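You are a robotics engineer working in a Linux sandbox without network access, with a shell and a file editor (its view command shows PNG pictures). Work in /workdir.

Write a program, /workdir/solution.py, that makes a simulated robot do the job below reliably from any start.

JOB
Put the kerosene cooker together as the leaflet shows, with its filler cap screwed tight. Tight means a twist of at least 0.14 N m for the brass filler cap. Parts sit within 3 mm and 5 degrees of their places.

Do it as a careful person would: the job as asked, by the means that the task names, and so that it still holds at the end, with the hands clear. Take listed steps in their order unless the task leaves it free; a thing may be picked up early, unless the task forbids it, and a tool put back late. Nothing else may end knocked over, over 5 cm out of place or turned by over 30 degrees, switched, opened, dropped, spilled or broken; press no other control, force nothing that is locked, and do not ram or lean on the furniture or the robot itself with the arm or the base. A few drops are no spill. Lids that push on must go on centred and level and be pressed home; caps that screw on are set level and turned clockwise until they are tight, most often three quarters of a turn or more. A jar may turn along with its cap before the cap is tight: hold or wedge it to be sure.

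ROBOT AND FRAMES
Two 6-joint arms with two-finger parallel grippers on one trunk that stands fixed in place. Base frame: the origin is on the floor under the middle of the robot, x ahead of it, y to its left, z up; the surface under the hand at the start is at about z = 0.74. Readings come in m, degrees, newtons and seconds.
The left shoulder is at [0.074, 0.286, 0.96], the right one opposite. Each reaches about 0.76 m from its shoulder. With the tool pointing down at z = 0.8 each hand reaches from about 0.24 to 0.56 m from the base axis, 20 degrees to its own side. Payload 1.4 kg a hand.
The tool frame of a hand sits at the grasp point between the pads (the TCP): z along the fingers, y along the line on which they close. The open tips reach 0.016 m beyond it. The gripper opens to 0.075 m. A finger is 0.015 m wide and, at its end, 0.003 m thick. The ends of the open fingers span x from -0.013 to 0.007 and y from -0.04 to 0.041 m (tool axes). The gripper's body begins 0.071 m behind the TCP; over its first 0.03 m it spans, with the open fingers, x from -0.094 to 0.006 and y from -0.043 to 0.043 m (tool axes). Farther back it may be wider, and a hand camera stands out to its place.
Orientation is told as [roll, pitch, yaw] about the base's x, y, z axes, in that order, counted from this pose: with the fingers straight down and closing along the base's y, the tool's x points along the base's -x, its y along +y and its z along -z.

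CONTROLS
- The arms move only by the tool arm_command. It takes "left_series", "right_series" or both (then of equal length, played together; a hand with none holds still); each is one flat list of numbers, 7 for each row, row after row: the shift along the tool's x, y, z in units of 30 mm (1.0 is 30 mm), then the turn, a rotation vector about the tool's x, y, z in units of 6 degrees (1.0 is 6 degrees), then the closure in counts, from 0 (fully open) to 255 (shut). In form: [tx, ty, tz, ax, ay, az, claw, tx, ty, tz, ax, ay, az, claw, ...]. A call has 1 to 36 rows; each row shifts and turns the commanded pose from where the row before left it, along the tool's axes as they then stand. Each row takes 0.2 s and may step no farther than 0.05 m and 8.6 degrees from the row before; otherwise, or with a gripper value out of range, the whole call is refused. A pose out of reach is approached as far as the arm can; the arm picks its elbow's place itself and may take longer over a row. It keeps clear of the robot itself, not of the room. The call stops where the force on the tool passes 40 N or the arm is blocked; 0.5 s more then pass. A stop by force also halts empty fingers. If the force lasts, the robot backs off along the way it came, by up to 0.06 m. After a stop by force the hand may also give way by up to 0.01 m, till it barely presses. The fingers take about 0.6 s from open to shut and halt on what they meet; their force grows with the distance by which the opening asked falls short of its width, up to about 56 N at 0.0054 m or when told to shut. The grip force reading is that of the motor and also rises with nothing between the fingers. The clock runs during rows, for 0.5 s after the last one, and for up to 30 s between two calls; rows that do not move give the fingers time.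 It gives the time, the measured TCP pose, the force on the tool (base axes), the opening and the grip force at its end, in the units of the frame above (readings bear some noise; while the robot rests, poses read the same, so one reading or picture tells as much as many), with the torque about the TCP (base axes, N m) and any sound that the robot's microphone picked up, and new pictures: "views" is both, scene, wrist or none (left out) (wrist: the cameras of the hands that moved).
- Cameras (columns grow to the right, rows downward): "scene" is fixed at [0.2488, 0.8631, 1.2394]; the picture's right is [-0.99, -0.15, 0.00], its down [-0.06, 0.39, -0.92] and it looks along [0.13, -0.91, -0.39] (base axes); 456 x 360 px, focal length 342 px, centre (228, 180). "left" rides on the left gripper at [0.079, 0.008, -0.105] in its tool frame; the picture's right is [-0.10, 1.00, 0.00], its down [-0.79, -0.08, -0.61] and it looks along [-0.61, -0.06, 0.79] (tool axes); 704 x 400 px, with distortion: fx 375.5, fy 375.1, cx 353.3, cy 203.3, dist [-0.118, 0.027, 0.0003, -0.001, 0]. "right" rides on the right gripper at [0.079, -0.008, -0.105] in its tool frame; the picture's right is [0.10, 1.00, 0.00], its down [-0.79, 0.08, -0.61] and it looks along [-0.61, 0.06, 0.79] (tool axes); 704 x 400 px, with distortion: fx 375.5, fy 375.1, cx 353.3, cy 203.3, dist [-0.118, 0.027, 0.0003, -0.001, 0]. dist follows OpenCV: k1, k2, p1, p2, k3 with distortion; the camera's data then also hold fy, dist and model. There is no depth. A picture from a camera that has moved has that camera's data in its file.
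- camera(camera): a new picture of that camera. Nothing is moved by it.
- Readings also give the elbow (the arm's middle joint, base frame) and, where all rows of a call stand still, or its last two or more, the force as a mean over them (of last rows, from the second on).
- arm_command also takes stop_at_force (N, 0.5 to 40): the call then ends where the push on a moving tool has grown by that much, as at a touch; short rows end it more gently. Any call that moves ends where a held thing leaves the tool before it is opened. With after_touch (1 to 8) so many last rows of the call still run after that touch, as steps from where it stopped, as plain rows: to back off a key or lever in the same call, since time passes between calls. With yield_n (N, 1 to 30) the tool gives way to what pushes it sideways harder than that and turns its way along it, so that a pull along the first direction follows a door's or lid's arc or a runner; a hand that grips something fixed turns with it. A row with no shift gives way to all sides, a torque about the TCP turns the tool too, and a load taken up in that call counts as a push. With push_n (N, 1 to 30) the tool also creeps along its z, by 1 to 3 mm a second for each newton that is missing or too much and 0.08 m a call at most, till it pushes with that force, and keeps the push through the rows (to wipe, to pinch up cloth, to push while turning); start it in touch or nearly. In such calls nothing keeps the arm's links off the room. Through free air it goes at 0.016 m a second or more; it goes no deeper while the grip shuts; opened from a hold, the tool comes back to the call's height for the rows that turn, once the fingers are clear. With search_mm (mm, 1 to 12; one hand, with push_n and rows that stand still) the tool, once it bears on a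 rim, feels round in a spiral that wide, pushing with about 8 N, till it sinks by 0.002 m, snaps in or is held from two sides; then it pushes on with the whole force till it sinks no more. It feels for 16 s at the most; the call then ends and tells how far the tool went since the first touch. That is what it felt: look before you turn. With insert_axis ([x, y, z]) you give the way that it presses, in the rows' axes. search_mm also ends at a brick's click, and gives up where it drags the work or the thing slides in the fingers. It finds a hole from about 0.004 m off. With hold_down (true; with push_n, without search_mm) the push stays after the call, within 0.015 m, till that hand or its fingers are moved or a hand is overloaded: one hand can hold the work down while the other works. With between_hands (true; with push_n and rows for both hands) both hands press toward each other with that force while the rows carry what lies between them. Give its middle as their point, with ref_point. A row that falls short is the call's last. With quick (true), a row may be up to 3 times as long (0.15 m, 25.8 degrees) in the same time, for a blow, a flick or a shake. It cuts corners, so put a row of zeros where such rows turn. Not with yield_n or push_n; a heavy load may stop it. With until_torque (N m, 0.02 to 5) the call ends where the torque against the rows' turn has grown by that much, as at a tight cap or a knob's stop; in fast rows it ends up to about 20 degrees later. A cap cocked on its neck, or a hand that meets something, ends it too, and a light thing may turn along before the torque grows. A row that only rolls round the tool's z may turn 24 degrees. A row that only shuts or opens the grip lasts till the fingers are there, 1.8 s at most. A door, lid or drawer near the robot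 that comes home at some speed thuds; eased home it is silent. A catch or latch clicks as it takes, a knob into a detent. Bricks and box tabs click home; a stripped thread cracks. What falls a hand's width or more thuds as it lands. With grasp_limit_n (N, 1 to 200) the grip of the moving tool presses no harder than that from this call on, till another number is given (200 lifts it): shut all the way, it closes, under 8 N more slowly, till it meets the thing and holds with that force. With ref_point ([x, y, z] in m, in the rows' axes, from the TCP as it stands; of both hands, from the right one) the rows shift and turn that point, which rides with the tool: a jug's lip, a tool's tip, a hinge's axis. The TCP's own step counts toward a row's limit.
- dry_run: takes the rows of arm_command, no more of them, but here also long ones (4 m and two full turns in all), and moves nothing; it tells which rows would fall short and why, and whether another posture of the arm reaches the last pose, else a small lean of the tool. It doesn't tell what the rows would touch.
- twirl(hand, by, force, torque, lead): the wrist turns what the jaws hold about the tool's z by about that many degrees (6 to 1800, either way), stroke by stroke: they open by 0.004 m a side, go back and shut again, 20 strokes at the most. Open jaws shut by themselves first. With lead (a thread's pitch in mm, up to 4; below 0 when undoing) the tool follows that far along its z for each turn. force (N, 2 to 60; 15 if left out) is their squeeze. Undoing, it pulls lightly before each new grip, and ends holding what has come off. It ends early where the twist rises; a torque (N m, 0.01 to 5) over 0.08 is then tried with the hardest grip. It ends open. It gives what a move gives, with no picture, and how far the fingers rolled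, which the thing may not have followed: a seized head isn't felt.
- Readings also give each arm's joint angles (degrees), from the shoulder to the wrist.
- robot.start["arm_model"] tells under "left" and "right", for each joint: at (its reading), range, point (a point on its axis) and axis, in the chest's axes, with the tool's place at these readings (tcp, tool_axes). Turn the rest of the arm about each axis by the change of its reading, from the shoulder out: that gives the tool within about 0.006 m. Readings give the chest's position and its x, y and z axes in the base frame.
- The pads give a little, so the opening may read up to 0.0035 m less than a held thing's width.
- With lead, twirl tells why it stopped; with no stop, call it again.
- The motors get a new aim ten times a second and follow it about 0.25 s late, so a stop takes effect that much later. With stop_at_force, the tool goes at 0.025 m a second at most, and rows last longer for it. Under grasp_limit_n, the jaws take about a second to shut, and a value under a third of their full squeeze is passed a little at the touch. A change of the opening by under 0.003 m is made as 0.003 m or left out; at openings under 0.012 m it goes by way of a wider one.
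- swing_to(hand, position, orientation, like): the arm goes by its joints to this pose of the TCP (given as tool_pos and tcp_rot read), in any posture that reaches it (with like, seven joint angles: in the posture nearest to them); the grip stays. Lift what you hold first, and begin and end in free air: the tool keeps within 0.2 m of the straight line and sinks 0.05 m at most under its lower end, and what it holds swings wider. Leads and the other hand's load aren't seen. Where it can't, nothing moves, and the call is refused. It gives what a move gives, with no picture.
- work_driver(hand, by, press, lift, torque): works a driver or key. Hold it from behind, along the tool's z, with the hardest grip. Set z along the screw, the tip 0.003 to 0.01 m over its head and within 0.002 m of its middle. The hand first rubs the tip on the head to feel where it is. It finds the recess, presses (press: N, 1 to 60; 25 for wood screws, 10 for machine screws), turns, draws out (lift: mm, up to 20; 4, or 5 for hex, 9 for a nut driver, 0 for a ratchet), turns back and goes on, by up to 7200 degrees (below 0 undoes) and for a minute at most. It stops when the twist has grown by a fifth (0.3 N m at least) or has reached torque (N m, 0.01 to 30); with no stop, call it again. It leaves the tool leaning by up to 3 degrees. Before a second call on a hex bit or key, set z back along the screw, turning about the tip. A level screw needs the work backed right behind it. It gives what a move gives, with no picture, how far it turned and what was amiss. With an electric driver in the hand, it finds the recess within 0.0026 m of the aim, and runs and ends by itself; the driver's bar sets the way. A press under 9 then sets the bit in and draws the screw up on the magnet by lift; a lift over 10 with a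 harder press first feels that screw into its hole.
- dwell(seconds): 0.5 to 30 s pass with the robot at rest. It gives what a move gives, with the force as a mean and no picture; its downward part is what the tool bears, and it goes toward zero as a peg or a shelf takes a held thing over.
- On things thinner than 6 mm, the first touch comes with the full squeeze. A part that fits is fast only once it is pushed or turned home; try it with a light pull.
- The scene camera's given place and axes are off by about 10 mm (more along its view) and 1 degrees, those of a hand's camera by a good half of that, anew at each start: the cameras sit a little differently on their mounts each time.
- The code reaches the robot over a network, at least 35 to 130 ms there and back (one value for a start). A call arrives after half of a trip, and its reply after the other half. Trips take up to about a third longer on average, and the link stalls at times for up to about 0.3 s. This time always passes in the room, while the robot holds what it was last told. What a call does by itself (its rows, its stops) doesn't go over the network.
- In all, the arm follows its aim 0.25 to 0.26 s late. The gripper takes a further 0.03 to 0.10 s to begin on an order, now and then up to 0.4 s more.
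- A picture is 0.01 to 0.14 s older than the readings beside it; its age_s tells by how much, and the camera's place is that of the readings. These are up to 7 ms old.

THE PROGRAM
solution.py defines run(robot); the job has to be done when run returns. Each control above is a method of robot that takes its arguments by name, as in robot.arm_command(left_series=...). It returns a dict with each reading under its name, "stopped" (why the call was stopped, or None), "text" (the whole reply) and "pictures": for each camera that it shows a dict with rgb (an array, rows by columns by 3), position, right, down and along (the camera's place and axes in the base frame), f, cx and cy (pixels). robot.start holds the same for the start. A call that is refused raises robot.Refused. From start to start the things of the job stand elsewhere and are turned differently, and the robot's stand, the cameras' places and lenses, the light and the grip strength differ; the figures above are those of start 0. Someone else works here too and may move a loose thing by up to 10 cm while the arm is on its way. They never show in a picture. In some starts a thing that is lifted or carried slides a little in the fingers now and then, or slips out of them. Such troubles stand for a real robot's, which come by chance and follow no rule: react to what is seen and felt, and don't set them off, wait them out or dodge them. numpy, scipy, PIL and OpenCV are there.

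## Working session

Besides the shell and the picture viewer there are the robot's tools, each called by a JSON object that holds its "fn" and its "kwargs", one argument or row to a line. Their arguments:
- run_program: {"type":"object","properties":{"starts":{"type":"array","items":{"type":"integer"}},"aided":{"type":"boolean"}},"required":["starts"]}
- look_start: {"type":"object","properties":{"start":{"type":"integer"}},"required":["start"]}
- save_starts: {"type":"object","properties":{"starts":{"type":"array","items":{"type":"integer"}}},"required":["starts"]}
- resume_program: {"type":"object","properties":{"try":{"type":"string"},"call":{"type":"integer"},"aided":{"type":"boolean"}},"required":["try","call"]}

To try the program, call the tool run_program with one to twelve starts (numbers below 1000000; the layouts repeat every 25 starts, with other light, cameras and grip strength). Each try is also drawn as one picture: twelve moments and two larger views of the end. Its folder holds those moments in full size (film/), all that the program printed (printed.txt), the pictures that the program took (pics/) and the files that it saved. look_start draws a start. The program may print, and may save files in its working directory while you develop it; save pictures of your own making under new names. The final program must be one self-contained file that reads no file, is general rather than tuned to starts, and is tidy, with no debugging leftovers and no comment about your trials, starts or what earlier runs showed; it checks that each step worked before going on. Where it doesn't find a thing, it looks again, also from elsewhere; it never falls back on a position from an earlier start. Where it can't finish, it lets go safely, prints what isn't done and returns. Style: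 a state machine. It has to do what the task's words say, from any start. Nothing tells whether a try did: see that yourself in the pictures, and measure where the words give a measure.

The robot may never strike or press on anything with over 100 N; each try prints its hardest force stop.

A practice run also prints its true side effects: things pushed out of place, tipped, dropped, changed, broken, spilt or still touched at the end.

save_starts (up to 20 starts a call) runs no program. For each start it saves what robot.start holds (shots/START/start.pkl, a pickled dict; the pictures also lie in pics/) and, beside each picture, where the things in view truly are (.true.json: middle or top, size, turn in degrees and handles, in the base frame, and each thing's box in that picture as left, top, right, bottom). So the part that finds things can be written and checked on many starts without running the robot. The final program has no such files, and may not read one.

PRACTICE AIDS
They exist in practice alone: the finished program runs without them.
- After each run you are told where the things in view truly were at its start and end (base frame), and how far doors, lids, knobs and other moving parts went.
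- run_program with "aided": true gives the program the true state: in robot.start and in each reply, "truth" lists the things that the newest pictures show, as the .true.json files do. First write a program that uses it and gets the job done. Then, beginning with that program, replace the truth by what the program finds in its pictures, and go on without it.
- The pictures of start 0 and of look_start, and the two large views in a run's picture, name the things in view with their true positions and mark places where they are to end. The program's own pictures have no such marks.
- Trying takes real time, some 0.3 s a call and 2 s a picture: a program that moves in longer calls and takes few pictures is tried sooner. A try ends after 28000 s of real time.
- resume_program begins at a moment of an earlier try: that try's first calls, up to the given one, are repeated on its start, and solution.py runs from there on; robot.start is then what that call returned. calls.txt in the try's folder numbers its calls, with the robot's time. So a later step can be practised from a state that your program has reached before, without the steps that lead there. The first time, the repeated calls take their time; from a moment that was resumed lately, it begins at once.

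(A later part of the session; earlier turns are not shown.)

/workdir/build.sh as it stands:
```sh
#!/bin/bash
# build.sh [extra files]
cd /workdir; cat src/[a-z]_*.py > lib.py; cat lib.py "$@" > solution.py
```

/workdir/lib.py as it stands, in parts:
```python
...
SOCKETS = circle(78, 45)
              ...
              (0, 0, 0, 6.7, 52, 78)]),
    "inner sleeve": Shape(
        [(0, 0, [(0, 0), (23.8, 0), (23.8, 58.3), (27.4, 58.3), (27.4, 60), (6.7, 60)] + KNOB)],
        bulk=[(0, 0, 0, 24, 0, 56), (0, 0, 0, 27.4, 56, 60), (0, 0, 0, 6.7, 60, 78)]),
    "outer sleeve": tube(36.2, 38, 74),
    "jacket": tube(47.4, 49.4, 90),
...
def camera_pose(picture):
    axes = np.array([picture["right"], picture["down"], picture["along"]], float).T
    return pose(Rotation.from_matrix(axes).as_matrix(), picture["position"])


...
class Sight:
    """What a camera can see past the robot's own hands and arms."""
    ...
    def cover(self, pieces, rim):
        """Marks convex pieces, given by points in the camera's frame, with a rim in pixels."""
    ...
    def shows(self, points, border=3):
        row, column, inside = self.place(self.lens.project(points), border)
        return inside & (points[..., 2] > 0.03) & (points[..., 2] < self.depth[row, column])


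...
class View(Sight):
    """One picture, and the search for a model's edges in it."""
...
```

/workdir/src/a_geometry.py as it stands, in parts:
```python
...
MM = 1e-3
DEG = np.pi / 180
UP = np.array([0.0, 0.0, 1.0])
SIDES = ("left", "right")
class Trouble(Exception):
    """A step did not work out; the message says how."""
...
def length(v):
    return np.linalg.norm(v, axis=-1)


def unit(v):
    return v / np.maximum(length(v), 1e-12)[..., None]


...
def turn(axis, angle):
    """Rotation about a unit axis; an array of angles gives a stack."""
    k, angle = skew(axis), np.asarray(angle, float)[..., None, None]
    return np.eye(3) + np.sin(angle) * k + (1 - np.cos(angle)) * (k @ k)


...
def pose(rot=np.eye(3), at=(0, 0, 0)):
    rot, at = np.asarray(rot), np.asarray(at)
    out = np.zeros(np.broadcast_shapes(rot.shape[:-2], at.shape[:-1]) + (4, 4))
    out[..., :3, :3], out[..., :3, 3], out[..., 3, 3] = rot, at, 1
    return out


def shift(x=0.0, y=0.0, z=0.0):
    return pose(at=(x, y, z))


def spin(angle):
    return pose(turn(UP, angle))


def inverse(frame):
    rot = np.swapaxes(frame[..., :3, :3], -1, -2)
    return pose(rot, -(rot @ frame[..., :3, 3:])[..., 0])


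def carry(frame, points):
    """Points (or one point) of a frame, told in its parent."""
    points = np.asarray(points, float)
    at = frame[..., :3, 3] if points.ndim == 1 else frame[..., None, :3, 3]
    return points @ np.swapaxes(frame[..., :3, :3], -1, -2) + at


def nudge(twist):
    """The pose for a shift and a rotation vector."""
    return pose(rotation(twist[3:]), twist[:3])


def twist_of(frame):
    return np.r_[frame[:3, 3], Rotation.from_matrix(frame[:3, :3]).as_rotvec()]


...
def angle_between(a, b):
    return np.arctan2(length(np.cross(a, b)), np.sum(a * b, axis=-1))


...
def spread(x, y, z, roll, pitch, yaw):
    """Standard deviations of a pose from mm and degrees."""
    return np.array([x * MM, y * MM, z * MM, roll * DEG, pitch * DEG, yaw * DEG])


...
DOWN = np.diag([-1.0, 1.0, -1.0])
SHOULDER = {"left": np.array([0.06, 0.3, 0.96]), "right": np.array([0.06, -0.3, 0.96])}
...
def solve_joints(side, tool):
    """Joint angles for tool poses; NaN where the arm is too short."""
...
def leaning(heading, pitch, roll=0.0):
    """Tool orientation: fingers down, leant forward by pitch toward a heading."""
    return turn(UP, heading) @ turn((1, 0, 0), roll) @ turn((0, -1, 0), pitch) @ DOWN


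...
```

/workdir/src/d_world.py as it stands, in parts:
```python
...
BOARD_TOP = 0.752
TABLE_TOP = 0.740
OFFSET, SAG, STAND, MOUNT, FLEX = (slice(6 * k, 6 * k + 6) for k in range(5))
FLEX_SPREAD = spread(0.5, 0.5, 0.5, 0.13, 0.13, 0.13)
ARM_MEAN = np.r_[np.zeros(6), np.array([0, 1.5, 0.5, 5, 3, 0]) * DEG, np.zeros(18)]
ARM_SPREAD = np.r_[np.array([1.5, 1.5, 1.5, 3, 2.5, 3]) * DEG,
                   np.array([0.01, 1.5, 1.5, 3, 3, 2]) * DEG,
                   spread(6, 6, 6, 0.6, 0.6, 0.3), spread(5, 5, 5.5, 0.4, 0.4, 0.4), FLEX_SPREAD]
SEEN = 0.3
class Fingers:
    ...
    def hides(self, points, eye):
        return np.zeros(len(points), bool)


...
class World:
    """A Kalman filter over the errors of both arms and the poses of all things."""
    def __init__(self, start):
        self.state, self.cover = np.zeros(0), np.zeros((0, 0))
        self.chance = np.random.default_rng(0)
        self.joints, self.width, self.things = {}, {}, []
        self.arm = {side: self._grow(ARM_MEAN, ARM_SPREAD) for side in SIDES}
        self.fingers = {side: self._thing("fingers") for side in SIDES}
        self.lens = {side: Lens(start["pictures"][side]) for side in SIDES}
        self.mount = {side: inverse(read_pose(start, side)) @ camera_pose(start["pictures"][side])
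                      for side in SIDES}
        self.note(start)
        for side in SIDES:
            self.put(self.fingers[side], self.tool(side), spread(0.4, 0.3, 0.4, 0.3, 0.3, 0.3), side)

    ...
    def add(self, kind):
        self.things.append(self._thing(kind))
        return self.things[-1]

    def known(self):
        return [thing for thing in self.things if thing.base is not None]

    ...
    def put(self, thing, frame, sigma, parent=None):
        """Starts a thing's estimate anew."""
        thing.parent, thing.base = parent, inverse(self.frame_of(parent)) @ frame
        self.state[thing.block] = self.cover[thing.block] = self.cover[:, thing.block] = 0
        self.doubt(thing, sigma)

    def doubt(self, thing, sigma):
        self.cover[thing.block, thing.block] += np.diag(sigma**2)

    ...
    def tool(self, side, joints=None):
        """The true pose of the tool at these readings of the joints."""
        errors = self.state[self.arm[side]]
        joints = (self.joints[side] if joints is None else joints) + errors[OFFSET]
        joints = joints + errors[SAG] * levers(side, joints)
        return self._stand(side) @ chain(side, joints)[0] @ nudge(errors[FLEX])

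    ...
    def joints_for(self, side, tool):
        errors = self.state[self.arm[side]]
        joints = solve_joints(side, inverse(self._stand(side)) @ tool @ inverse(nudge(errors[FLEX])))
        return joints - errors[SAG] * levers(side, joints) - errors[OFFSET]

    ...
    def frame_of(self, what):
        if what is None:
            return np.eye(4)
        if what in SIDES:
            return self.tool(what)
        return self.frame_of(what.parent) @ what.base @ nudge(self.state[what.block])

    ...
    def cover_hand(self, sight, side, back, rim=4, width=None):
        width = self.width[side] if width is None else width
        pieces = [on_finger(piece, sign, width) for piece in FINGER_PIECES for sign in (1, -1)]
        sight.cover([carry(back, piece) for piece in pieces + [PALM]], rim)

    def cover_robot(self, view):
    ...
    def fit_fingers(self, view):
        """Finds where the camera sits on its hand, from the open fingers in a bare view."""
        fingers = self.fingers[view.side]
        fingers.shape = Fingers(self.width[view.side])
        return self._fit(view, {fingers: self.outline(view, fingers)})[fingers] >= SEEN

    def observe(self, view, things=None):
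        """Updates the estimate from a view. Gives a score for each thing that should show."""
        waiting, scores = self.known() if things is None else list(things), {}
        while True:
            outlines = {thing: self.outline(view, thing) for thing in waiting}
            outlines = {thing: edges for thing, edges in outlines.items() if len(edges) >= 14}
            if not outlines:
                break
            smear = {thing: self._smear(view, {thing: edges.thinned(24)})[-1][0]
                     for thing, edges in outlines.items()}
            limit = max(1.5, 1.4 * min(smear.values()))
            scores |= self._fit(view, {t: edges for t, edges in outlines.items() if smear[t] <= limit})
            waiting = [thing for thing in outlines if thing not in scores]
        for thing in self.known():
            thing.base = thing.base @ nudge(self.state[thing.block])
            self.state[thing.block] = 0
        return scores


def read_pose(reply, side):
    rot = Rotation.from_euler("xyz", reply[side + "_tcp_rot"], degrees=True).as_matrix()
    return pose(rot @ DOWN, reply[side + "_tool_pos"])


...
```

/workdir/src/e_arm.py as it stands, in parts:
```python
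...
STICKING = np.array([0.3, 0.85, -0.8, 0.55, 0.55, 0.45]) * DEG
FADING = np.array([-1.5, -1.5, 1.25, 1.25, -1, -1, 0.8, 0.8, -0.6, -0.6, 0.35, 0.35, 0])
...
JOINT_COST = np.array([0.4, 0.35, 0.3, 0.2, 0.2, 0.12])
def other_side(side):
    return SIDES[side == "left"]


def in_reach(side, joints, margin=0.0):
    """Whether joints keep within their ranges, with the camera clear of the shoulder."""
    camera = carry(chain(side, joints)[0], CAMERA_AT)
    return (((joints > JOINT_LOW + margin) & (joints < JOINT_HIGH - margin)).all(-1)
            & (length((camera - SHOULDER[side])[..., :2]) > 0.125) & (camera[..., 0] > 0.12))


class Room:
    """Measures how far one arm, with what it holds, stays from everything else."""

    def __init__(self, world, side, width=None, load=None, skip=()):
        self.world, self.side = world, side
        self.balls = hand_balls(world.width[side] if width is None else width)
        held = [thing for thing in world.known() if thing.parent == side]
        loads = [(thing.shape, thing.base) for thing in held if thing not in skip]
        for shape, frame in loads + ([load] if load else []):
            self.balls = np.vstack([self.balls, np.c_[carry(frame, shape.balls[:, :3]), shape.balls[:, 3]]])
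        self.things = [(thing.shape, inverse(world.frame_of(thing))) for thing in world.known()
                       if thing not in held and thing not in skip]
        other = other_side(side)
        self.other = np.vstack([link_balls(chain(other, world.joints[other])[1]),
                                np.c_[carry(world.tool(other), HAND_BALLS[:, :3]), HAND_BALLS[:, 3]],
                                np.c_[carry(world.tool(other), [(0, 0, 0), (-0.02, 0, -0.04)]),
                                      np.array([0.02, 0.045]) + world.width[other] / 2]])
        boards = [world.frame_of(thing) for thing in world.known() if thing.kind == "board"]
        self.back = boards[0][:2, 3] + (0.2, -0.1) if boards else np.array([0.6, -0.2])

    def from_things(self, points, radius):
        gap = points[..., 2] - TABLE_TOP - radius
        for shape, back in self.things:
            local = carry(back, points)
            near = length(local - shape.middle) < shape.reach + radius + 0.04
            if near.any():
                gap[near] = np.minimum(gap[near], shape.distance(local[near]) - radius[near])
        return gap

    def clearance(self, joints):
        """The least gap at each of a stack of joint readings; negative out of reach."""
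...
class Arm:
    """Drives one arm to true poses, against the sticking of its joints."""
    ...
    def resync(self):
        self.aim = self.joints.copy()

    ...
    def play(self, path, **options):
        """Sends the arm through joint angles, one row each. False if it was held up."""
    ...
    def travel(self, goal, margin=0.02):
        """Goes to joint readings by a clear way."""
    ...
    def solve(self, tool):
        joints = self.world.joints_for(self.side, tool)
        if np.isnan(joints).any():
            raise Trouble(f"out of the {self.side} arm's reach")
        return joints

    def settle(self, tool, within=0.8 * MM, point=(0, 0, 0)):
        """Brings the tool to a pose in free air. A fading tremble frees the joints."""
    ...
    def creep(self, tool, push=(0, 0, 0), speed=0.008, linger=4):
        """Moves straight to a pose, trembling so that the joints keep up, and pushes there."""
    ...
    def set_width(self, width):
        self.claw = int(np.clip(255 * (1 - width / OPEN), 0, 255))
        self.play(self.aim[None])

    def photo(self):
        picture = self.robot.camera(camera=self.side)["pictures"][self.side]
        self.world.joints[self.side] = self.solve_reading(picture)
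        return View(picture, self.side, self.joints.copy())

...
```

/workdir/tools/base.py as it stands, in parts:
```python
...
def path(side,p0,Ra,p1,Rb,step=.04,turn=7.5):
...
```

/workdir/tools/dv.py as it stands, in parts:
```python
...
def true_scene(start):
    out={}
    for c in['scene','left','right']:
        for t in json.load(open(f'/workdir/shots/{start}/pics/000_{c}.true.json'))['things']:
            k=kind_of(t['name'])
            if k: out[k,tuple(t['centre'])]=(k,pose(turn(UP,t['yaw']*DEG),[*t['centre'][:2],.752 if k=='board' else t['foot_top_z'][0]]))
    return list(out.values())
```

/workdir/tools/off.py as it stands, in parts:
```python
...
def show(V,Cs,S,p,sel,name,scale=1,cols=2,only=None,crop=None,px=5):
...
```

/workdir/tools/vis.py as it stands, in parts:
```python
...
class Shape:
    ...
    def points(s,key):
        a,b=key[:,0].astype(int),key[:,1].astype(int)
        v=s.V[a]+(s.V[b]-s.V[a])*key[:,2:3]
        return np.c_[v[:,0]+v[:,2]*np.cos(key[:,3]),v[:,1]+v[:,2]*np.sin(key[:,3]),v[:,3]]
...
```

View /workdir/v/a.png

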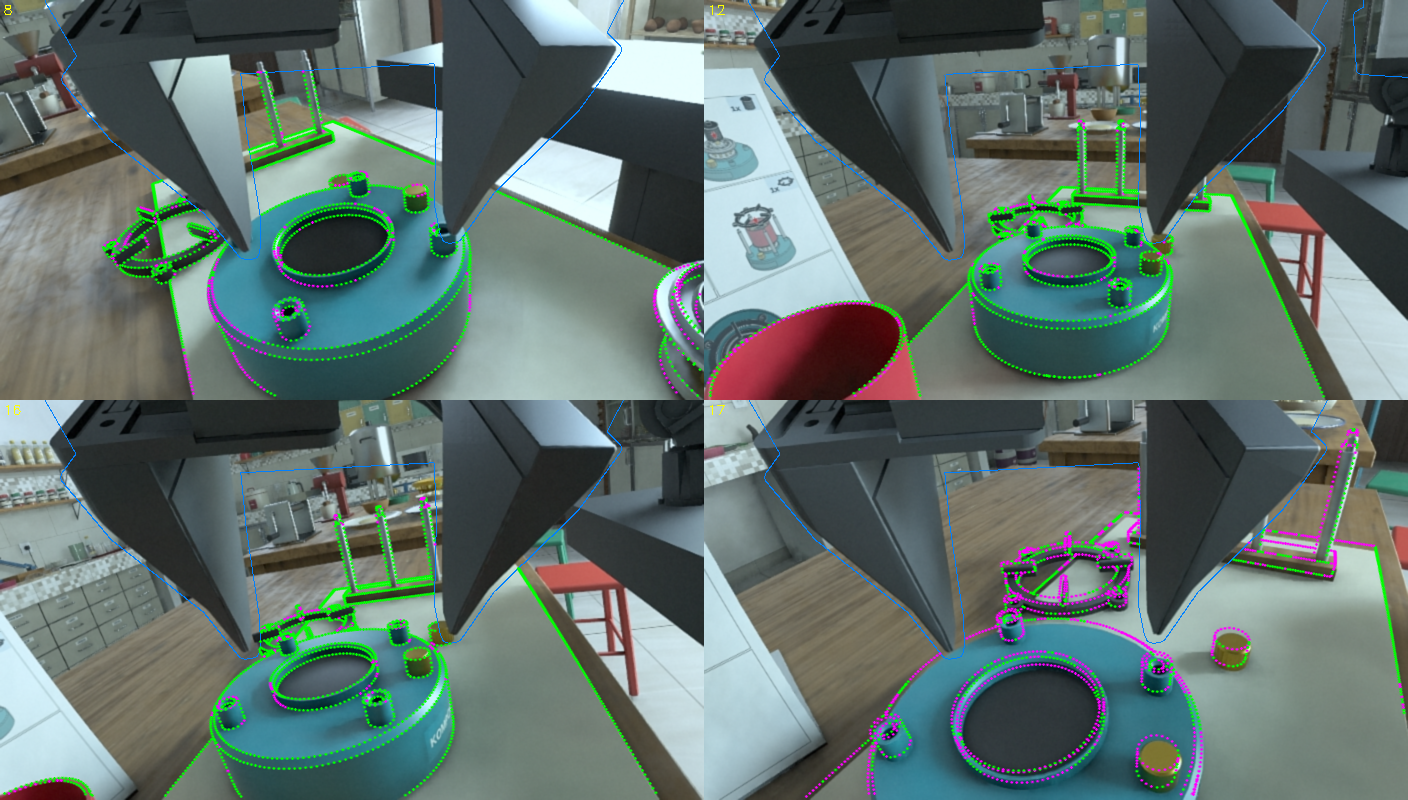

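```bash
cd /workdir; python3 - <<'E'
p='src/d_world.py';s=open(p).read()
s=s.replace("spread(6, 6, 6, 0.6, 0.6, 0.3), spread(5, 5, 5.5, 0.4, 0.4, 0.4), FLEX_SPREAD]","spread(12, 3, 3, 0.4, 0.5, 0.2), spread(5, 5, 5.5, 0.4, 0.4, 0.4), FLEX_SPREAD]")
s=s.replace("""ARM_MEAN = np.r_[np.zeros(6), np.array([0, 1.5, 0.5, 5, 3, 0]) * DEG, np.zeros(18)]
ARM_SPREAD = np.r_[np.array([1.5, 1.5, 1.5, 3, 2.5, 3]) * DEG,
                   np.array([0.01, 1.5, 1.5, 3, 3, 2]) * DEG,""","""ARM_MEAN = np.r_[np.zeros(6), np.array([0, 1.3, 0.5, 4.5, 4.5, 0]) * DEG,
                 spread(0, 0, 0, 0, -0.6, 0), np.zeros(12)]
ARM_SPREAD = np.r_[np.array([0.8, 1, 1.2, 3, 2.2, 2.2]) * DEG,
                   np.array([0.01, 0.8, 1.2, 2, 2.5, 1]) * DEG,""")
s=s.replace("""        waiting, scores = self.known() if things is None else list(things), {}
        while True:""","""        before = self.state.copy(), self.cover.copy()
        scores = self._observe(view, self.known() if things is None else list(things))
        fixed = [thing for thing in scores if thing.kind in ("tank", "board")]
        if fixed and max(scores[thing] for thing in fixed) < 0.4:
            first = self.state, self.cover
            self.state, self.cover = before
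            flex = np.arange(len(self.state))[self.arm[view.side]][FLEX]
            self.cover[flex, flex] += (5 * FLEX_SPREAD) ** 2
            again = self._observe(view, list(scores))
            if sum(again.values()) > 1.2 * sum(scores.values()):
                scores = again
            else:
                self.state, self.cover = first
        for thing in self.known():
            thing.base = thing.base @ nudge(self.state[thing.block])
            self.state[thing.block] = 0
        return scores

    def _observe(self, view, waiting):
        \"\"\"Fits things in groups, those first whose place in the picture is best known.\"\"\"
        scores = {}
        while True:""")
s=s.replace("""            if not outlines:
                break
""","""            if not outlines:
                return scores
""")
s=s.replace("""if thing not in scores]
        for thing in self.known():
            thing.base = thing.base @ nudge(self.state[thing.block])
            self.state[thing.block] = 0
        return scores
""","""if thing not in scores]
""")
s=s.replace("self.joints, self.width, self.things = {}, {}, []","self.joints, self.width, self.things = {}, {}, []\n        self.floor = UNSEEN_TOP")
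s=s.replace("TABLE_TOP = 0.740\n","TABLE_TOP = 0.740\nUNSEEN_TOP = 0.91\n")
open(p,'w').write(s)
p='src/e_arm.py';s=open(p).read()
s=s.replace("gap = points[..., 2] - TABLE_TOP - radius","gap = points[..., 2] - self.world.floor - radius")
open(p,'w').write(s)
E
cat > src/f_plan.py <<'E'
# ---------------------------------------------------------------- choosing views and grasps

PAD = np.array([-2.5, 0, 8]) * MM
PITCHES = np.array([-10, 0, 10, 20, 28, 36, 44, 52, 60]) * DEG
ANY_WAY = np.arange(24) * 15 * DEG
FOUR_WAYS = np.arange(4) * 90 * DEG


class Hold:
    """How a kind of part is pinched and let down (mm, from its foot).

    radius, bearings: where round its axis; tip: how low the fingers reach; thick: what lies between
    them; opening: the opening to come and go with; lift: how far it goes down into its seat.
    """

    def __init__(self, radius, tip, thick, opening, lift, bearings=(0,), ways=ANY_WAY):
        self.radius, self.tip, self.thick = radius * MM, tip * MM, thick * MM
        self.opening, self.lift = opening * MM, lift * MM
        self.bearings, self.ways = np.array(bearings) * DEG, ways

    def grasp(self, pitch, bearing=0.0, hand=1):
        """The tool's pose in the part's frame."""
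        below = max(8.5 * (np.cos(pitch) + np.sin(pitch)), 5.4 * np.cos(pitch) - 5.1 * np.sin(pitch))
        pads = pose(leaning(hand * np.pi / 2, pitch), (self.radius, 0, self.tip + below * MM))
        return spin(bearing) @ pads @ pose(at=-PAD)

    def grasps(self, pitches=PITCHES):
        hands = (1, -1) if self.radius else (1,)
        return [(self.grasp(pitch, bearing, hand), pitch)
                for pitch, bearing, hand in itertools.product(pitches, self.bearings, hands)]


HOLDS = {
    "cap": Hold(0, 3.5, 27, 44, 6),
    "burner": Hold(0, 56, 13.4, 32, 10),
    "inner sleeve": Hold(0, 62.5, 13.4, 32, 36),
    "outer sleeve": Hold(37.2, 62, 2, 15, 36),
    "jacket": Hold(48.4, 76, 2, 15, 36),
    "leg": Hold(0, 112, 12.6, 28, 14),
    "support": Hold(73.3, 2.5, 27.4, 42, 13, (45,), FOUR_WAYS),
}


def strain(joints):
    """A cost for postures with a stretched elbow or a wrist near its ends."""
    q = np.moveaxis(joints / DEG, -1, 0)
    return ((np.maximum(60 - q[2], 0) / 22) ** 2 + (np.maximum(abs(q[3]) - 70, 0) / 15) ** 2
            + ((q[4] - 90) / 45) ** 2 + (q[5] / 90) ** 2 + (np.maximum(abs(q[5]) - 95, 0) / 12) ** 2)


def posture_costs(room, tools, heights, ample=6 * MM):
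    """Cost of moving straight up and down through each of some tool poses; inf if that can't be."""
    stack = np.array([shift(z=height) @ tools for height in heights])
    joints = room.world.joints_for(room.side, stack)
    costs = np.full(len(tools), np.inf)
    fine = in_reach(room.side, joints, 2 * DEG).all(0)
    if fine.any():
        joints = joints[:, fine]
        gaps = room.clearance(joints.reshape(-1, 6)).reshape(len(heights), -1)
        tight = (np.maximum(1 - gaps / ample, 0) ** 2).mean(0) + np.maximum(1 - gaps[-1] / 0.015, 0) / 3
        costs[fine] = np.where(gaps.min(0) > 0.3 * MM, strain(joints).max(0) + 6 * tight, np.inf)
    return costs


def best_way(room, frame, grasp, ways, heights):
    """The cheapest turn of a part about its axis for a grasp: (cost, turned pose of the part)."""
    frames = frame @ spin(ways)
    costs = posture_costs(room, frames @ grasp, heights)
    return costs.min(), frames[costs.argmin()]


def view_marks(world, thing):
    """Points round a thing that a picture of it should show."""
    shape = thing.shape
    picked = np.linspace(0, len(shape.balls) - 1, 24).astype(int)
    return carry(world.frame_of(thing), shape.balls[picked, :3])


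def viewpoint(world, side, marks, distance=0.24, elevation=45 * DEG, across=(), ignore=()):
    """Joint readings from which a camera sees marks well, and not along the bearings in across."""
    chance, count, middle = world.chance, 2500, marks.mean(0)
    bearing, rise = chance.uniform(-np.pi, np.pi, count), chance.uniform(8 * DEG, 80 * DEG, count)
    far = distance * np.exp(chance.uniform(-0.25, 0.7, count))
    ray = np.c_[np.cos(rise) * np.cos(bearing), np.cos(rise) * np.sin(bearing), -np.sin(rise)]
    rot = (turn(UP, bearing) @ turn((0, -1, 0), np.pi / 2 - rise) @ turn(UP, chance.normal(0, 0.35, count))
           @ turn((1, 0, 0), chance.normal(0, 0.25, count)) @ turn((0, 1, 0), chance.uniform(0.3, 0.6, count))
           @ DOWN)
    joints = world.joints_for(side, pose(rot, middle - far[:, None] * ray - rot @ world.eye(side)[:3, 3]))
    cost = (3 * np.log(far / distance) ** 2 + ((rise - elevation) / 0.6) ** 2 + 0.25 * strain(joints)
            + 0.7 * length((joints - world.joints[side]) * JOINT_COST)
            + sum(2.5 * np.cos(bearing - other) ** 2 for other in across))
    order = [k for k in np.argsort(cost) if np.isfinite(cost[k])]
    order = np.array(order, int)[in_reach(side, joints[order], 3 * DEG)][:150]
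    room = Room(world, side)
    order = order[room.clearance(joints[order]) > 0.022][:60]
    if not len(order):
        raise Trouble(f"no place for the {side} camera")
    sight = Sight(world.lens[side])
    world.cover_hand(sight, side, inverse(world.eye(side)), 8)
    screens = [(thing.shape, inverse(world.frame_of(thing))) for thing in world.known()
               if thing not in ignore and thing.parent != side]
    for k in order:
        camera = world.camera(side, joints[k])
        eye = camera[:3, 3]
        seen = sight.shows(carry(inverse(camera), marks), 15)
        for shape, back in screens:
            seen &= ~shape.hides(carry(back, marks), carry(back, eye))
        way, balls = unit(marks - eye), room.other[:, :3] - eye
        nearest = np.clip(way @ balls.T, 0, length(marks - eye)[:, None] - 0.03)
        seen &= (length(nearest[..., None] * way[:, None] - balls) > room.other[:, 3]).all(1)
        cost[k] += 8 * (1 - seen.mean())
    return joints[order[cost[order].argmin()]]


E
cat > src/g_job.py <<'E'
# ---------------------------------------------------------------- the job

# Poses of the left tool (place; heading, pitch, roll); the right one's are their mirror images.
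HOME = ((0.27, 0.44, 1.0), (25, 15, 0))
SURVEY = [((0.36, 0.11, 1.02), (-25, 14, 0)), ((0.42, 0.2, 0.99), (-65, 22, 0)),
          ((0.33, 0.04, 0.99), (15, 16, 0)), ((0.27, 0.2, 0.99), (-12, 0, 0)),
          ((0.4, 0.3, 1.04), (4, 18, 0)), ((0.28, 0.39, 0.99), (0, 2, 0))]
ON_LEVEL = spread(8, 8, 0.3, 0.2, 0.2, 0)
IN_HAND = spread(1, 1, 1, 1.2, 1.2, 1.2)


def mirrored(side, place, angles):
    sign = 1 if side == "left" else -1
    heading, pitch, roll = np.array(angles) * DEG
    return pose(leaning(sign * heading, pitch, sign * roll), np.array(place) * (1, sign, 1))


class Crew:
    """The two arms and the estimate that they share."""

    def __init__(self, robot):
        self.robot, self.world = robot, World(robot.start)
        self.arms = {side: Arm(robot, self.world, side) for side in SIDES}
        self.mounted = {side: self.world.fit_fingers(View(robot.start["pictures"][side], side,
                                                          self.world.joints[side])) for side in SIDES}

    def park(self, side):
        arm = self.arms[side]
        goal = solve_joints(side, mirrored(side, *HOME))
        if abs(goal - arm.joints).max() > 5 * DEG:
            arm.travel(goal)

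    def snap(self, side):
        """Takes a picture and updates the estimate; gives the view and the things' scores."""
        view = self.arms[side].photo()
        self.world.cover_robot(view)
        return view, self.world.observe(view)

    def look(self, side, marks, **wishes):
        arm = self.arms[side]
        arm.travel(viewpoint(self.world, side, marks, **wishes))
        arm.rest()
        return self.snap(side)

    def plan_grasp(self, thing, seat, sides=SIDES, pitches=PITCHES, liked=20 * DEG):
        """The best arm and grasp to take a part to a seat: (cost, side, tool pose, grasp)."""
        world, hold, options = self.world, HOLDS[thing.kind], []
        rise = thing.shape.height - hold.tip + 0.015
        for side in sides:
            here = Room(world, side, hold.opening, alone=True)
            there = Room(world, side, hold.opening, skip=[thing], alone=True)
            for grasp, pitch in hold.grasps(pitches):
                taking, frame = best_way(here, world.frame_of(thing), grasp, hold.ways, (0, 0.012, rise))
                if np.isfinite(taking):
                    giving, _ = best_way(there, seat, grasp, hold.ways, (0, 0.012, hold.lift + 0.012))
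                    options.append((taking + giving + ((pitch - liked) / (25 * DEG)) ** 2, side,
                                    frame, grasp))
        return min(options, key=lambda option: option[0], default=(np.inf,))

    def pick(self, thing, side, frame, grasp):
        world, arm, hold = self.world, self.arms[side], HOLDS[thing.kind]
        local = inverse(world.frame_of(thing)) @ frame @ grasp
        rise = thing.shape.height - hold.tip

        def target(height):
            return shift(z=height) @ world.frame_of(thing) @ local

        arm.set_width(hold.opening)
        arm.travel(arm.solve(target(rise + 0.015)))
        arm.settle(target(rise + 0.012), 2 * MM)
        self.snap(side)
        arm.settle(target(rise + 0.004), 1.2 * MM)
        arm.creep(target(0), speed=0.012)
        self.snap(side)
        arm.grip()
        world.put(thing, target(0) @ inverse(local), IN_HAND, side)
        arm.creep(shift(z=0.025) @ arm.tool, speed=0.015)
        arm.resync()
        self.snap(side)

    def hover(self, thing, seat_of, watch):
        world, side, hold = self.world, thing.parent, HOLDS[thing.kind]
        arm, other = self.arms[side], other_side(side)
        room = Room(world, side, hold.opening, skip=[thing], alone=True)
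        cost, frame = best_way(room, seat_of(), inverse(thing.base), hold.ways, (0, 0.012, hold.lift + 0.012))
        if not np.isfinite(cost):
            raise Trouble("no way to seat it")
        way = inverse(seat_of()) @ frame

        def target(height):
            return shift(z=height) @ seat_of() @ way @ inverse(thing.base)

        arm.travel(arm.solve(target(hold.lift + 0.012)))
        arm.settle(target(hold.lift + 0.008), 2 * MM)
        world.doubt(thing, IN_HAND)
        self.snap(side)
        along = world.camera(side)[:3, 2]
        marks = np.vstack([view_marks(world, thing), carry(seat_of(), watch)])
        self.look(other, marks, distance=0.2, elevation=30 * DEG, across=[np.arctan2(along[1], along[0])],
                  ignore=[thing])
        return target
E
python3 - <<'E'
p='/workdir/src/e_arm.py';s=open(p).read()
s=s.replace("load=None, skip=()):","load=None, skip=(), alone=False):")
s=s.replace("""        boards = [world""","""        if alone:
            self.other = np.array([[*SHOULDER[other], 0.06]])
        boards = [world""")
s=s.replace("""    def photo(self):""","""    def grip(self):
        self.claw = 255
        self.play(np.tile(self.aim, (4, 1)))

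    def rest(self):
        self.play(self.aim[None])

    def photo(self):""")
open(p,'w').write(s)
E
cat > tools/hook.py <<'E'

# ======== development harness
import pickle, time as _time, traceback
np.set_printoptions(precision=1,suppress=True,linewidth=200)
PICS=[];TRUTH={};_U=spread(1,1,1,1,1,1)
def kind_of(name):
    for k in('inner sleeve','outer sleeve','tank','burner','jacket','leg','support','cap','board'):
        if k in name: return k
def tframe(t):
    k=kind_of(t['name']);return k,pose(turn(UP,t['yaw']*DEG),[*t['centre'][:2],.752 if k=='board' else t['foot_top_z'][0]])
class Spy:
    def __init__(s,r): s.r=r;s.start=r.start;s.n=0;s.truth=r.start.get('truth');s.last=r.start;s.pic=None
    def __getattr__(s,name):
        def call(**k):
            r=getattr(s.r,name)(**k);s.n+=1
            if name=='camera': s.truth=r.get('truth');s.pic=r['pictures'][k['camera']]
            elif 'clock' in r:
                s.last=r
                if r.get('stopped'): print('  STOP',s.n,r['stopped'])
                snd=[l for l in r['text'].split('\n') if 'sound' in l.lower() or 'heard' in l.lower()]
                if snd: print('  SOUND',s.n,snd)
            return r
        return call
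def terr(c,thing):
    """estimate less truth, both relative to the tank"""
    w=c.world;T=[t for t in c.robot.truth or [] if kind_of(t['name'])==thing.kind]
    for t in c.robot.truth or []:
        if kind_of(t['name'])=='tank': TRUTH['tank']=tframe(t)[1]
    tank=[t for t in w.known() if t.kind=='tank']
    if not T or not tank or 'tank' not in TRUTH or thing.base is None: return ''
    F=inverse(w.frame_of(tank[0]))@w.frame_of(thing);m=carry(F,(0,0,thing.shape.height/2))
    t=min(T,key=lambda t:length(carry(inverse(TRUTH['tank']),t['centre'])-m));tm=carry(inverse(TRUTH['tank']),t['centre'])
    return f"{thing.kind}: true {tm*1e3} tilt {t['tilt']} z {t['foot_top_z']} | err {(m-tm)*1e3} est tilt {angle_between(F[:3,2],UP)/DEG:.1f}"
_snap=Crew.snap
def snap(c,side,*a,**k):
    w=c.world;H=w.tool(side);pre=(w.state.copy(),w.cover.astype(np.float32),[(t.kind,t.base,t.parent if not isinstance(t.parent,Thing) else w.things.index(t.parent)) for t in w.things])
    view,sc=_snap(c,side,*a,**k)
    PICS.append(dict(side=side,pic=c.robot.pic,truth=c.robot.truth,joints=dict(w.joints),width=dict(w.width),pre=pre,call=c.robot.n,cam=w.camera(side),frames=[(t.kind,w.frame_of(t)) for t in w.known()]))
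    f=getattr(c,'focus',None)
    print(f' pic{len(PICS)-1} c{c.robot.n} {side[0]}',twist_of(inverse(H)@w.tool(side))/_U,' '.join('%s%.0f'%(t.kind[:3],100*s) for t,s in sc.items()),terr(c,f) if f else '')
    return view,sc
Crew.snap=snap
def say(c,side,what,target=None):
    a=c.arms[side];r=a.reply
    print(f'{what} c{c.robot.n} t{r["clock"]} {side[0]} w{a.width*1e3:.1f} F{r[side+"_contact_force"]} q{a.joints/DEG}','' if target is None else f'off {(a.tool[:3,3]-target[:3,3])*1e3} {twist_of(a.tool@inverse(target))[3:]/DEG}')
def save(c): pickle.dump(dict(start={k:v for k,v in c.robot.start.items()},pics=PICS),open('log.pkl','wb'))
def seed_truth(c):
    P={}
    for t in c.robot.start['truth']:
        k=kind_of(t['name'])
        if k:
            th=c.world.add(k);c.world.put(th,tframe(t)[1],spread(.5,.5,.2,.1,.1,.5));P.setdefault(k,[]).append(th)
            if k=='tank': TRUTH['tank']=tframe(t)[1]
    return P
def dev_survey(c,poses=SURVEY):
    for side in SIDES: c.arms[side].claw=255;c.park(side)
    for side in SIDES:
        for s in poses:
            c.arms[side].travel(solve_joints(side,mirrored(side,*s)));c.arms[side].rest();c.snap(side)
        c.park(side)
    c.world.floor=TABLE_TOP
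def run(robot):
    c=Crew(Spy(robot))
    try: experiment(c)
    except Exception: traceback.print_exc(file=__import__('sys').stdout)
    finally: save(c)
E
cat > tools/x1.py <<'E'
def ringpts(r,z): return np.array([(r*np.cos(a),r*np.sin(a),z) for a in np.arange(12)*np.pi/6])*MM
def do(c,thing,seat_of,watch,push=3,sides=SIDES,**k):
    w=c.world;c.focus=thing;hold=HOLDS[thing.kind]
    cost,side,frame,grasp=c.plan_grasp(thing,seat_of(),sides,**k);arm=c.arms[side];o=other_side(side)
    print('=====',thing.kind,side,round(cost,1),'pitch',angle_between(grasp[:3,2],-UP)/DEG)
    c.park(o);c.pick(thing,side,frame,grasp);say(c,side,'picked')
    target=c.hover(thing,seat_of,watch)
    for i in range(2):
        arm.settle(target(hold.lift+.005));say(c,side,'hover',target(hold.lift+.005));c.snap(side);c.snap(o)
    arm.settle(target(hold.lift+.003));say(c,side,'hover',target(hold.lift+.003))
    arm.creep(target(0));say(c,side,'down',target(0))
    w.doubt(thing,IN_HAND);c.snap(o)
    arm.creep(target(0),push=(0,0,-push));say(c,side,'push',target(0))
    w.doubt(thing,IN_HAND);c.snap(o)
    return side,arm,o
def letgo(c,thing,tank):
    w=c.world;side=thing.parent;arm=c.arms[side];hold=HOLDS[thing.kind]
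    arm.play(arm.joints[None]+FADING[6:,None]*STICKING*.7);F=w.frame_of(thing)
    arm.set_width(hold.opening);w.put(thing,F,spread(2,2,3,1,1,0 if len(hold.ways)>4 else 2),tank);say(c,side,'open')
    arm.creep(shift(z=thing.shape.height-hold.tip+.012)@arm.tool,speed=.02);arm.resync();c.snap(other_side(side));c.snap(side)
def experiment(c):
    P=seed_truth(c);w=c.world;dev_survey(c);tank=P['tank'][0]
    for k,z,watch in(('burner',55,ringpts(43,10)),('inner sleeve',97.3,ringpts(30,9)),('outer sleeve',97.3,ringpts(44,9)),('jacket',97.3,ringpts(50,1))):
        t=P[k][0];side,arm,o=do(c,t,lambda:w.frame_of(tank)@shift(z=z*MM),watch);letgo(c,t,tank)
    for leg,(x,y,_) in zip(P['leg'],SOCKETS):
        side,arm,o=do(c,leg,lambda:w.frame_of(tank)@shift(x*MM,y*MM,57*MM),ringpts(9,15));letgo(c,leg,tank)
    t=P['support'][0];side,arm,o=do(c,t,lambda:w.frame_of(tank)@shift(z=.191),np.array([(x,y,14) for x,y,_ in SOCKETS]*3)*MM);letgo(c,t,tank)
    for side in SIDES: c.park(side)
E
./build.sh tools/hook.py tools/x1.py
cat > tools/fake.py <<'E'
"""kinematic stand-in for the robot, to catch plain bugs before a real try"""
import sys,pickle,json,time;sys.path.insert(0,'/workdir')
import numpy as np, solution as S
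from scipy.spatial.transform import Rotation
class Fake:
    def __init__(s,st):
        s.start=pickle.load(open(f'/workdir/shots/{st}/start.pkl','rb'));T={}
        for c in['scene','left','right']:
            for t in json.load(open(f'/workdir/shots/{st}/pics/000_{c}.true.json'))['things']: T[t['name'],tuple(t['centre'])]=t
        s.start['truth']=list(T.values());s.T={k:S.read_pose(s.start,k) for k in S.SIDES};s.w={k:.075 for k in S.SIDES};s.t=0
        s.M={k:S.inverse(s.T[k])@S.camera_pose(s.start['pictures'][k]) for k in S.SIDES}
    def reply(s):
        r=dict(s.start,clock=round(s.t,1),text='',stopped=None)
        for k in S.SIDES: r[k+'_tool_pos']=s.T[k][:3,3];r[k+'_tcp_rot']=Rotation.from_matrix(s.T[k][:3,:3]@S.DOWN).as_euler('xyz',degrees=True);r[k+'_width']=s.w[k]
        return r
    def arm_command(s,**k):
        for side in S.SIDES:
            for r in np.reshape(k.get(side+'_series',[]),(-1,7)):
                assert np.linalg.norm(r[:3])*.03<=.05 and np.linalg.norm(r[3:6])*6<=8.6
                s.T[side]=s.T[side]@S.nudge(np.r_[r[:3]*.03,r[3:6]*6*S.DEG]);s.w[side]=.075*(1-r[6]/255);s.t+=.2
        s.t+=.5;return s.reply()
    def camera(s,camera):
        C=s.T[camera]@s.M[camera];p=dict(s.start['pictures'][camera],position=C[:3,3],right=C[:3,0],down=C[:3,1],along=C[:3,2]);p['rgb']=p['rgb']*0+100
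        return dict(pictures={camera:p},truth=s.start['truth'])
if __name__=='__main__':
    S.World.observe=lambda *a,**k:{};S.save=lambda c:0
    for st in sys.argv[1:]: t=time.time();S.run(Fake(int(st)));print('cpu',time.time()-t)
E
export OMP_NUM_THREADS=1; python3 tools/fake.py 0 | grep -v '^ pic' | cut -c1-150 | tail -90
```

```text
===== burner right 0.1 pitch 20.0
picked c50 t79.3 r w0.0 F[-0.4, -0.1, -0.1] q[60.6 42.3 75.5 41.8 87.  -6.8] 
hover c58 t96.5 r w0.0 F[-0.4, -0.1, -0.1] q[30.  28.8 87.5 43.5 89.7  0.1] off [-0. -0. -0.] [-0.  0. -0.]
hover c61 t100.0 r w0.0 F[-0.4, -0.1, -0.1] q[30.  28.8 87.5 43.5 89.7  0.1] off [-0. -0. -0.] [-0.  0. -0.]
hover c64 t103.5 r w0.0 F[-0.4, -0.1, -0.1] q[30.  28.9 87.8 43.  89.7  0.1] off [-0. -0. -0.] [-0.  0. -0.]
down c65 t108.0 r w0.0 F[-0.4, -0.1, -0.1] q[30.  29.6 89.8 40.4 89.7  0.1] off [-0. -0. -0.] [-0.  0. -0.]
push c67 t110.9 r w0.0 F[-0.4, -0.1, -0.1] q[30.  30.5 90.4 41.1 89.7  0.1] off [-6.5 -3.8 -9.7] [-1.1  1.9 -0. ]
open c70 t113.5 r w32.1 F[-0.4, -0.1, -0.1] q[30.  30.5 90.4 41.1 89.7  0.1] 
===== inner sleeve left 2.0 pitch 28.0
picked c86 t147.6 l w0.0 F[-0.9, 0.4, 0.2] q[ -4.8 -12.6 145.4  32.4  66.  -56.7] 
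hover c94 t168.0 l w0.0 F[-0.9, 0.4, 0.2] q[-44.8  46.8  42.1  62.5  90.4  -0.1] off [-0.  0.  0.] [0. 0. 0.]
hover c97 t171.5 l w0.0 F[-0.9, 0.4, 0.2] q[-44.8  46.8  42.1  62.5  90.4  -0.1] off [-0.  0.  0.] [0. 0. 0.]
hover c100 t175.0 l w0.0 F[-0.9, 0.4, 0.2] q[-44.8  46.6  43.   61.8  90.4  -0.1] off [-0.  0.  0.] [0. 0. 0.]
down c101 t182.7 l w0.0 F[-0.9, 0.4, 0.2] q[-44.9  44.5  55.7  51.2  90.4  -0.1] off [-0.  0. -0.] [0. 0. 0.]
push c103 t185.6 l w0.0 F[-0.9, 0.4, 0.2] q[-44.9  45.6  56.4  52.5  90.4  -0.1] off [ -6.    6.2 -15.1] [2.2 2.2 0. ]
open c106 t188.2 l w32.1 F[-0.9, 0.4, 0.2] q[-44.9  45.6  56.4  52.5  90.4  -0.1] 
===== outer sleeve left 0.4 pitch 36.0
picked c121 t219.0 l w0.0 F[-0.9, 0.4, 0.2] q[-10.   23.7 110.   10.   88.9  -1.7] 
hover c130 t237.1 l w0.0 F[-0.9, 0.4, 0.2] q[-49.4  35.7  64.2  43.6  87.8  -3.8] off [-0.  0. -0.] [0. 0. 0.]
hover c133 t240.6 l w0.0 F[-0.9, 0.4, 0.2] q[-49.4  35.7  64.2  43.6  87.8  -3.8] off [-0.  0. -0.] [0. 0. 0.]
hover c136 t244.1 l w0.0 F[-0.9, 0.4, 0.2] q[-49.4  35.7  64.7  43.1  87.8  -3.8] off [-0.  0. -0.] [0. 0. 0.]
down c137 t251.8 l w0.0 F[-0.9, 0.4, 0.2] q[-49.4  35.9  73.2  34.4  87.8  -3.8] off [-0.  0. -0.] [0. 0. 0.]
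push c139 t254.7 l w0.0 F[-0.9, 0.4, 0.2] q[-49.4  37.   73.9  36.2  87.8  -3.8] off [ -7.3   8.5 -17.4] [ 2.8  2.4 -0. ]
open c142 t257.3 l w15.0 F[-0.9, 0.4, 0.2] q[-49.4  37.   73.9  36.2  87.8  -3.8] 
===== jacket left 0.5 pitch 36.0
picked c157 t286.9 l w0.0 F[-0.9, 0.4, 0.2] q[-15.1  31.6  94.1  17.9  91.8   2.3] 
hover c165 t305.1 l w0.0 F[-0.9, 0.4, 0.2] q[-39.   36.5  59.9  47.3  93.9   4.7] off [-0.  0. -0.] [ 0.  0. -0.]
hover c168 t308.6 l w0.0 F[-0.9, 0.4, 0.2] q[-39.   36.5  59.9  47.3  93.9   4.7] off [-0.  0. -0.] [ 0.  0. -0.]
hover c171 t312.1 l w0.0 F[-0.9, 0.4, 0.2] q[-39.   36.4  60.4  46.8  93.9   4.7] off [-0.  0. -0.] [ 0.  0. -0.]
down c172 t319.8 l w0.0 F[-0.9, 0.4, 0.2] q[-39.   36.   69.9  37.6  93.8   4.6] off [-0.  0. -0.] [0. 0. 0.]
push c174 t322.7 l w0.0 F[-0.9, 0.4, 0.2] q[-39.   37.1  70.7  39.5  93.7   4.7] off [ -8.1   7.1 -17.5] [2.4 2.8 0.1]
open c177 t325.3 l w15.0 F[-0.9, 0.4, 0.2] q[-39.   37.1  70.7  39.5  93.7   4.7] 
===== leg right 0.0 pitch 20.0
picked c193 t361.6 r w0.0 F[-0.4, -0.1, -0.1] q[-27.7  -8.8 129.2  39.7  91.    2.1] 
hover c201 t382.4 r w0.0 F[-0.4, -0.1, -0.1] q[20.9 34.1 65.  60.7 91.8  5.7] off [-0. -0. -0.] [-0.  0. -0.]
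hover c204 t385.9 r w0.0 F[-0.4, -0.1, -0.1] q[20.9 34.1 65.  60.7 91.8  5.7] off [-0. -0. -0.] [-0.  0. -0.]
hover c207 t389.4 r w0.0 F[-0.4, -0.1, -0.1] q[20.9 34.1 65.5 60.2 91.8  5.7] off [-0. -0. -0.] [-0.  0. -0.]
down c208 t394.3 r w0.0 F[-0.4, -0.1, -0.1] q[20.9 33.9 69.6 56.3 91.8  5.7] off [-0. -0. -0.] [-0.  0. -0.]
push c210 t397.2 r w0.0 F[-0.4, -0.1, -0.1] q[20.9 34.9 70.3 57.  91.8  5.7] off [ -5.6  -2.1 -10.8] [-0.8  2.1 -0. ]
open c213 t399.8 r w28.2 F[-0.4, -0.1, -0.1] q[20.9 34.9 70.3 57.  91.8  5.7] 
===== leg right 0.1 pitch 28.0
picked c228 t436.0 r w0.0 F[-0.4, -0.1, -0.1] q[-23.3  -1.5 124.5  29.2  86.3  -7.5] 
hover c236 t455.8 r w0.0 F[-0.4, -0.1, -0.1] q[32.4 38.3 60.  53.3 90.8  2.3] off [-0. -0. -0.] [-0.  0. -0.]
hover c239 t459.3 r w0.0 F[-0.4, -0.1, -0.1] q[32.4 38.3 60.  53.3 90.8  2.3] off [-0. -0. -0.] [-0.  0. -0.]
hover c242 t462.8 r w0.0 F[-0.4, -0.1, -0.1] q[32.4 38.2 60.6 52.8 90.9  2.3] off [-0. -0. -0.] [-0.  0. -0.]
down c243 t467.7 r w0.0 F[-0.4, -0.1, -0.1] q[32.4 38.  64.8 48.8 90.9  2.3] off [-0. -0. -0.] [-0.  0. -0.]
push c245 t470.6 r w0.0 F[-0.4, -0.1, -0.1] q[32.4 39.  65.5 50.1 90.8  2.3] off [ -7.2  -4.6 -14.3] [-1.6  2.5 -0. ]
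open c248 t473.2 r w28.2 F[-0.4, -0.1, -0.1] q[32.4 39.  65.5 50.1 90.8  2.3] 
===== leg right 0.5 pitch 20.0
picked c263 t507.2 r w0.0 F[-0.4, -0.1, -0.1] q[-18.6  18.8  98.9  42.2  89.   -3.4] 
hover c271 t527.2 r w0.0 F[-0.4, -0.1, -0.1] q[ 42.4  29.   72.2  67.5 106.4  55.9] off [-0. -0.  0.] [-0.  0. -0.]
hover c274 t530.7 r w0.0 F[-0.4, -0.1, -0.1] q[ 42.4  29.   72.2  67.5 106.4  55.9] off [-0. -0.  0.] [-0.  0. -0.]
hover c277 t534.2 r w0.0 F[-0.4, -0.1, -0.1] q[ 42.4  28.9  72.7  67.  106.4  55.9] off [-0. -0.  0.] [-0.  0. -0.]
down c278 t539.1 r w0.0 F[-0.4, -0.1, -0.1] q[ 42.5  28.9  76.6  63.2 106.4  55.9] off [-0. -0. -0.] [-0.  0. -0.]
push c280 t542.0 r w0.0 F[-0.4, -0.1, -0.1] q[ 42.5  29.8  77.1  63.6 106.2  55.9] off [-3.8 -2.7 -9. ] [-1.1  1.5  0. ]
open c283 t544.6 r w28.2 F[-0.4, -0.1, -0.1] q[ 42.5  29.8  77.1  63.6 106.2  55.9] 
===== leg right 0.0 pitch 20.0
picked c298 t578.6 r w0.0 F[-0.4, -0.1, -0.1] q[-15.7  33.6  77.1  49.1  89.9  -0.7] 
hover c306 t596.0 r w0.0 F[-0.4, -0.1, -0.1] q[26.6 10.4 98.2 51.2 88.6 -3.1] off [-0. -0. -0.] [-0.  0. -0.]
hover c309 t599.5 r w0.0 F[-0.4, -0.1, -0.1] q[26.6 10.4 98.2 51.2 88.6 -3.1] off [-0. -0. -0.] [-0.  0. -0.]
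hover c312 t603.0 r w0.0 F[-0.4, -0.1, -0.1] q[26.6 10.4 98.6 50.8 88.6 -3.1] off [-0. -0. -0.] [-0.  0. -0.]
down c313 t607.9 r w0.0 F[-0.4, -0.1, -0.1] q[ 26.6  10.9 102.   47.   88.6  -3.1] off [-0. -0. -0.] [-0.  0. -0.]
push c315 t610.8 r w0.0 F[-0.4, -0.1, -0.1] q[ 26.6  11.6 102.6  47.7  88.6  -3.1] off [-5.6 -2.9 -7.8] [-0.9  1.8 -0. ]
open c318 t613.4 r w28.2 F[-0.4, -0.1, -0.1] q[ 26.6  11.6 102.6  47.7  88.6  -3.1] 
===== support right 0.4 pitch 20.0
picked c334 t646.7 r w0.0 F[-0.4, -0.1, -0.1] q[ 9.1 54.3 66.7 40.6 98.6 24.8] 
hover c343 t665.2 r w0.0 F[-0.4, -0.1, -0.1] q[39.2 24.4 74.4 61.  87.7 -5.3] off [-0. -0.  0.] [-0.  0. -0.]
hover c346 t668.7 r w0.0 F[-0.4, -0.1, -0.1] q[39.2 24.4 74.4 61.  87.7 -5.3] off [-0. -0.  0.] [-0.  0. -0.]
hover c349 t672.2 r w0.0 F[-0.4, -0.1, -0.1] q[39.2 24.3 74.9 60.6 87.7 -5.3] off [-0. -0.  0.] [-0.  0. -0.]
down c350 t677.1 r w0.0 F[-0.4, -0.1, -0.1] q[39.2 24.1 78.8 56.9 87.7 -5.3] off [-0. -0. -0.] [-0.  0. -0.]
push c352 t680.0 r w0.0 F[-0.4, -0.1, -0.1] q[39.2 25.  79.4 57.6 87.7 -5.3] off [-4.2 -3.7 -9.6] [-1.4  1.7 -0. ]
open c355 t682.6 r w42.1 F[-0.4, -0.1, -0.1] q[39.2 25.  79.4 57.6 87.7 -5.3] 
cpu 8.820204019546509
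```

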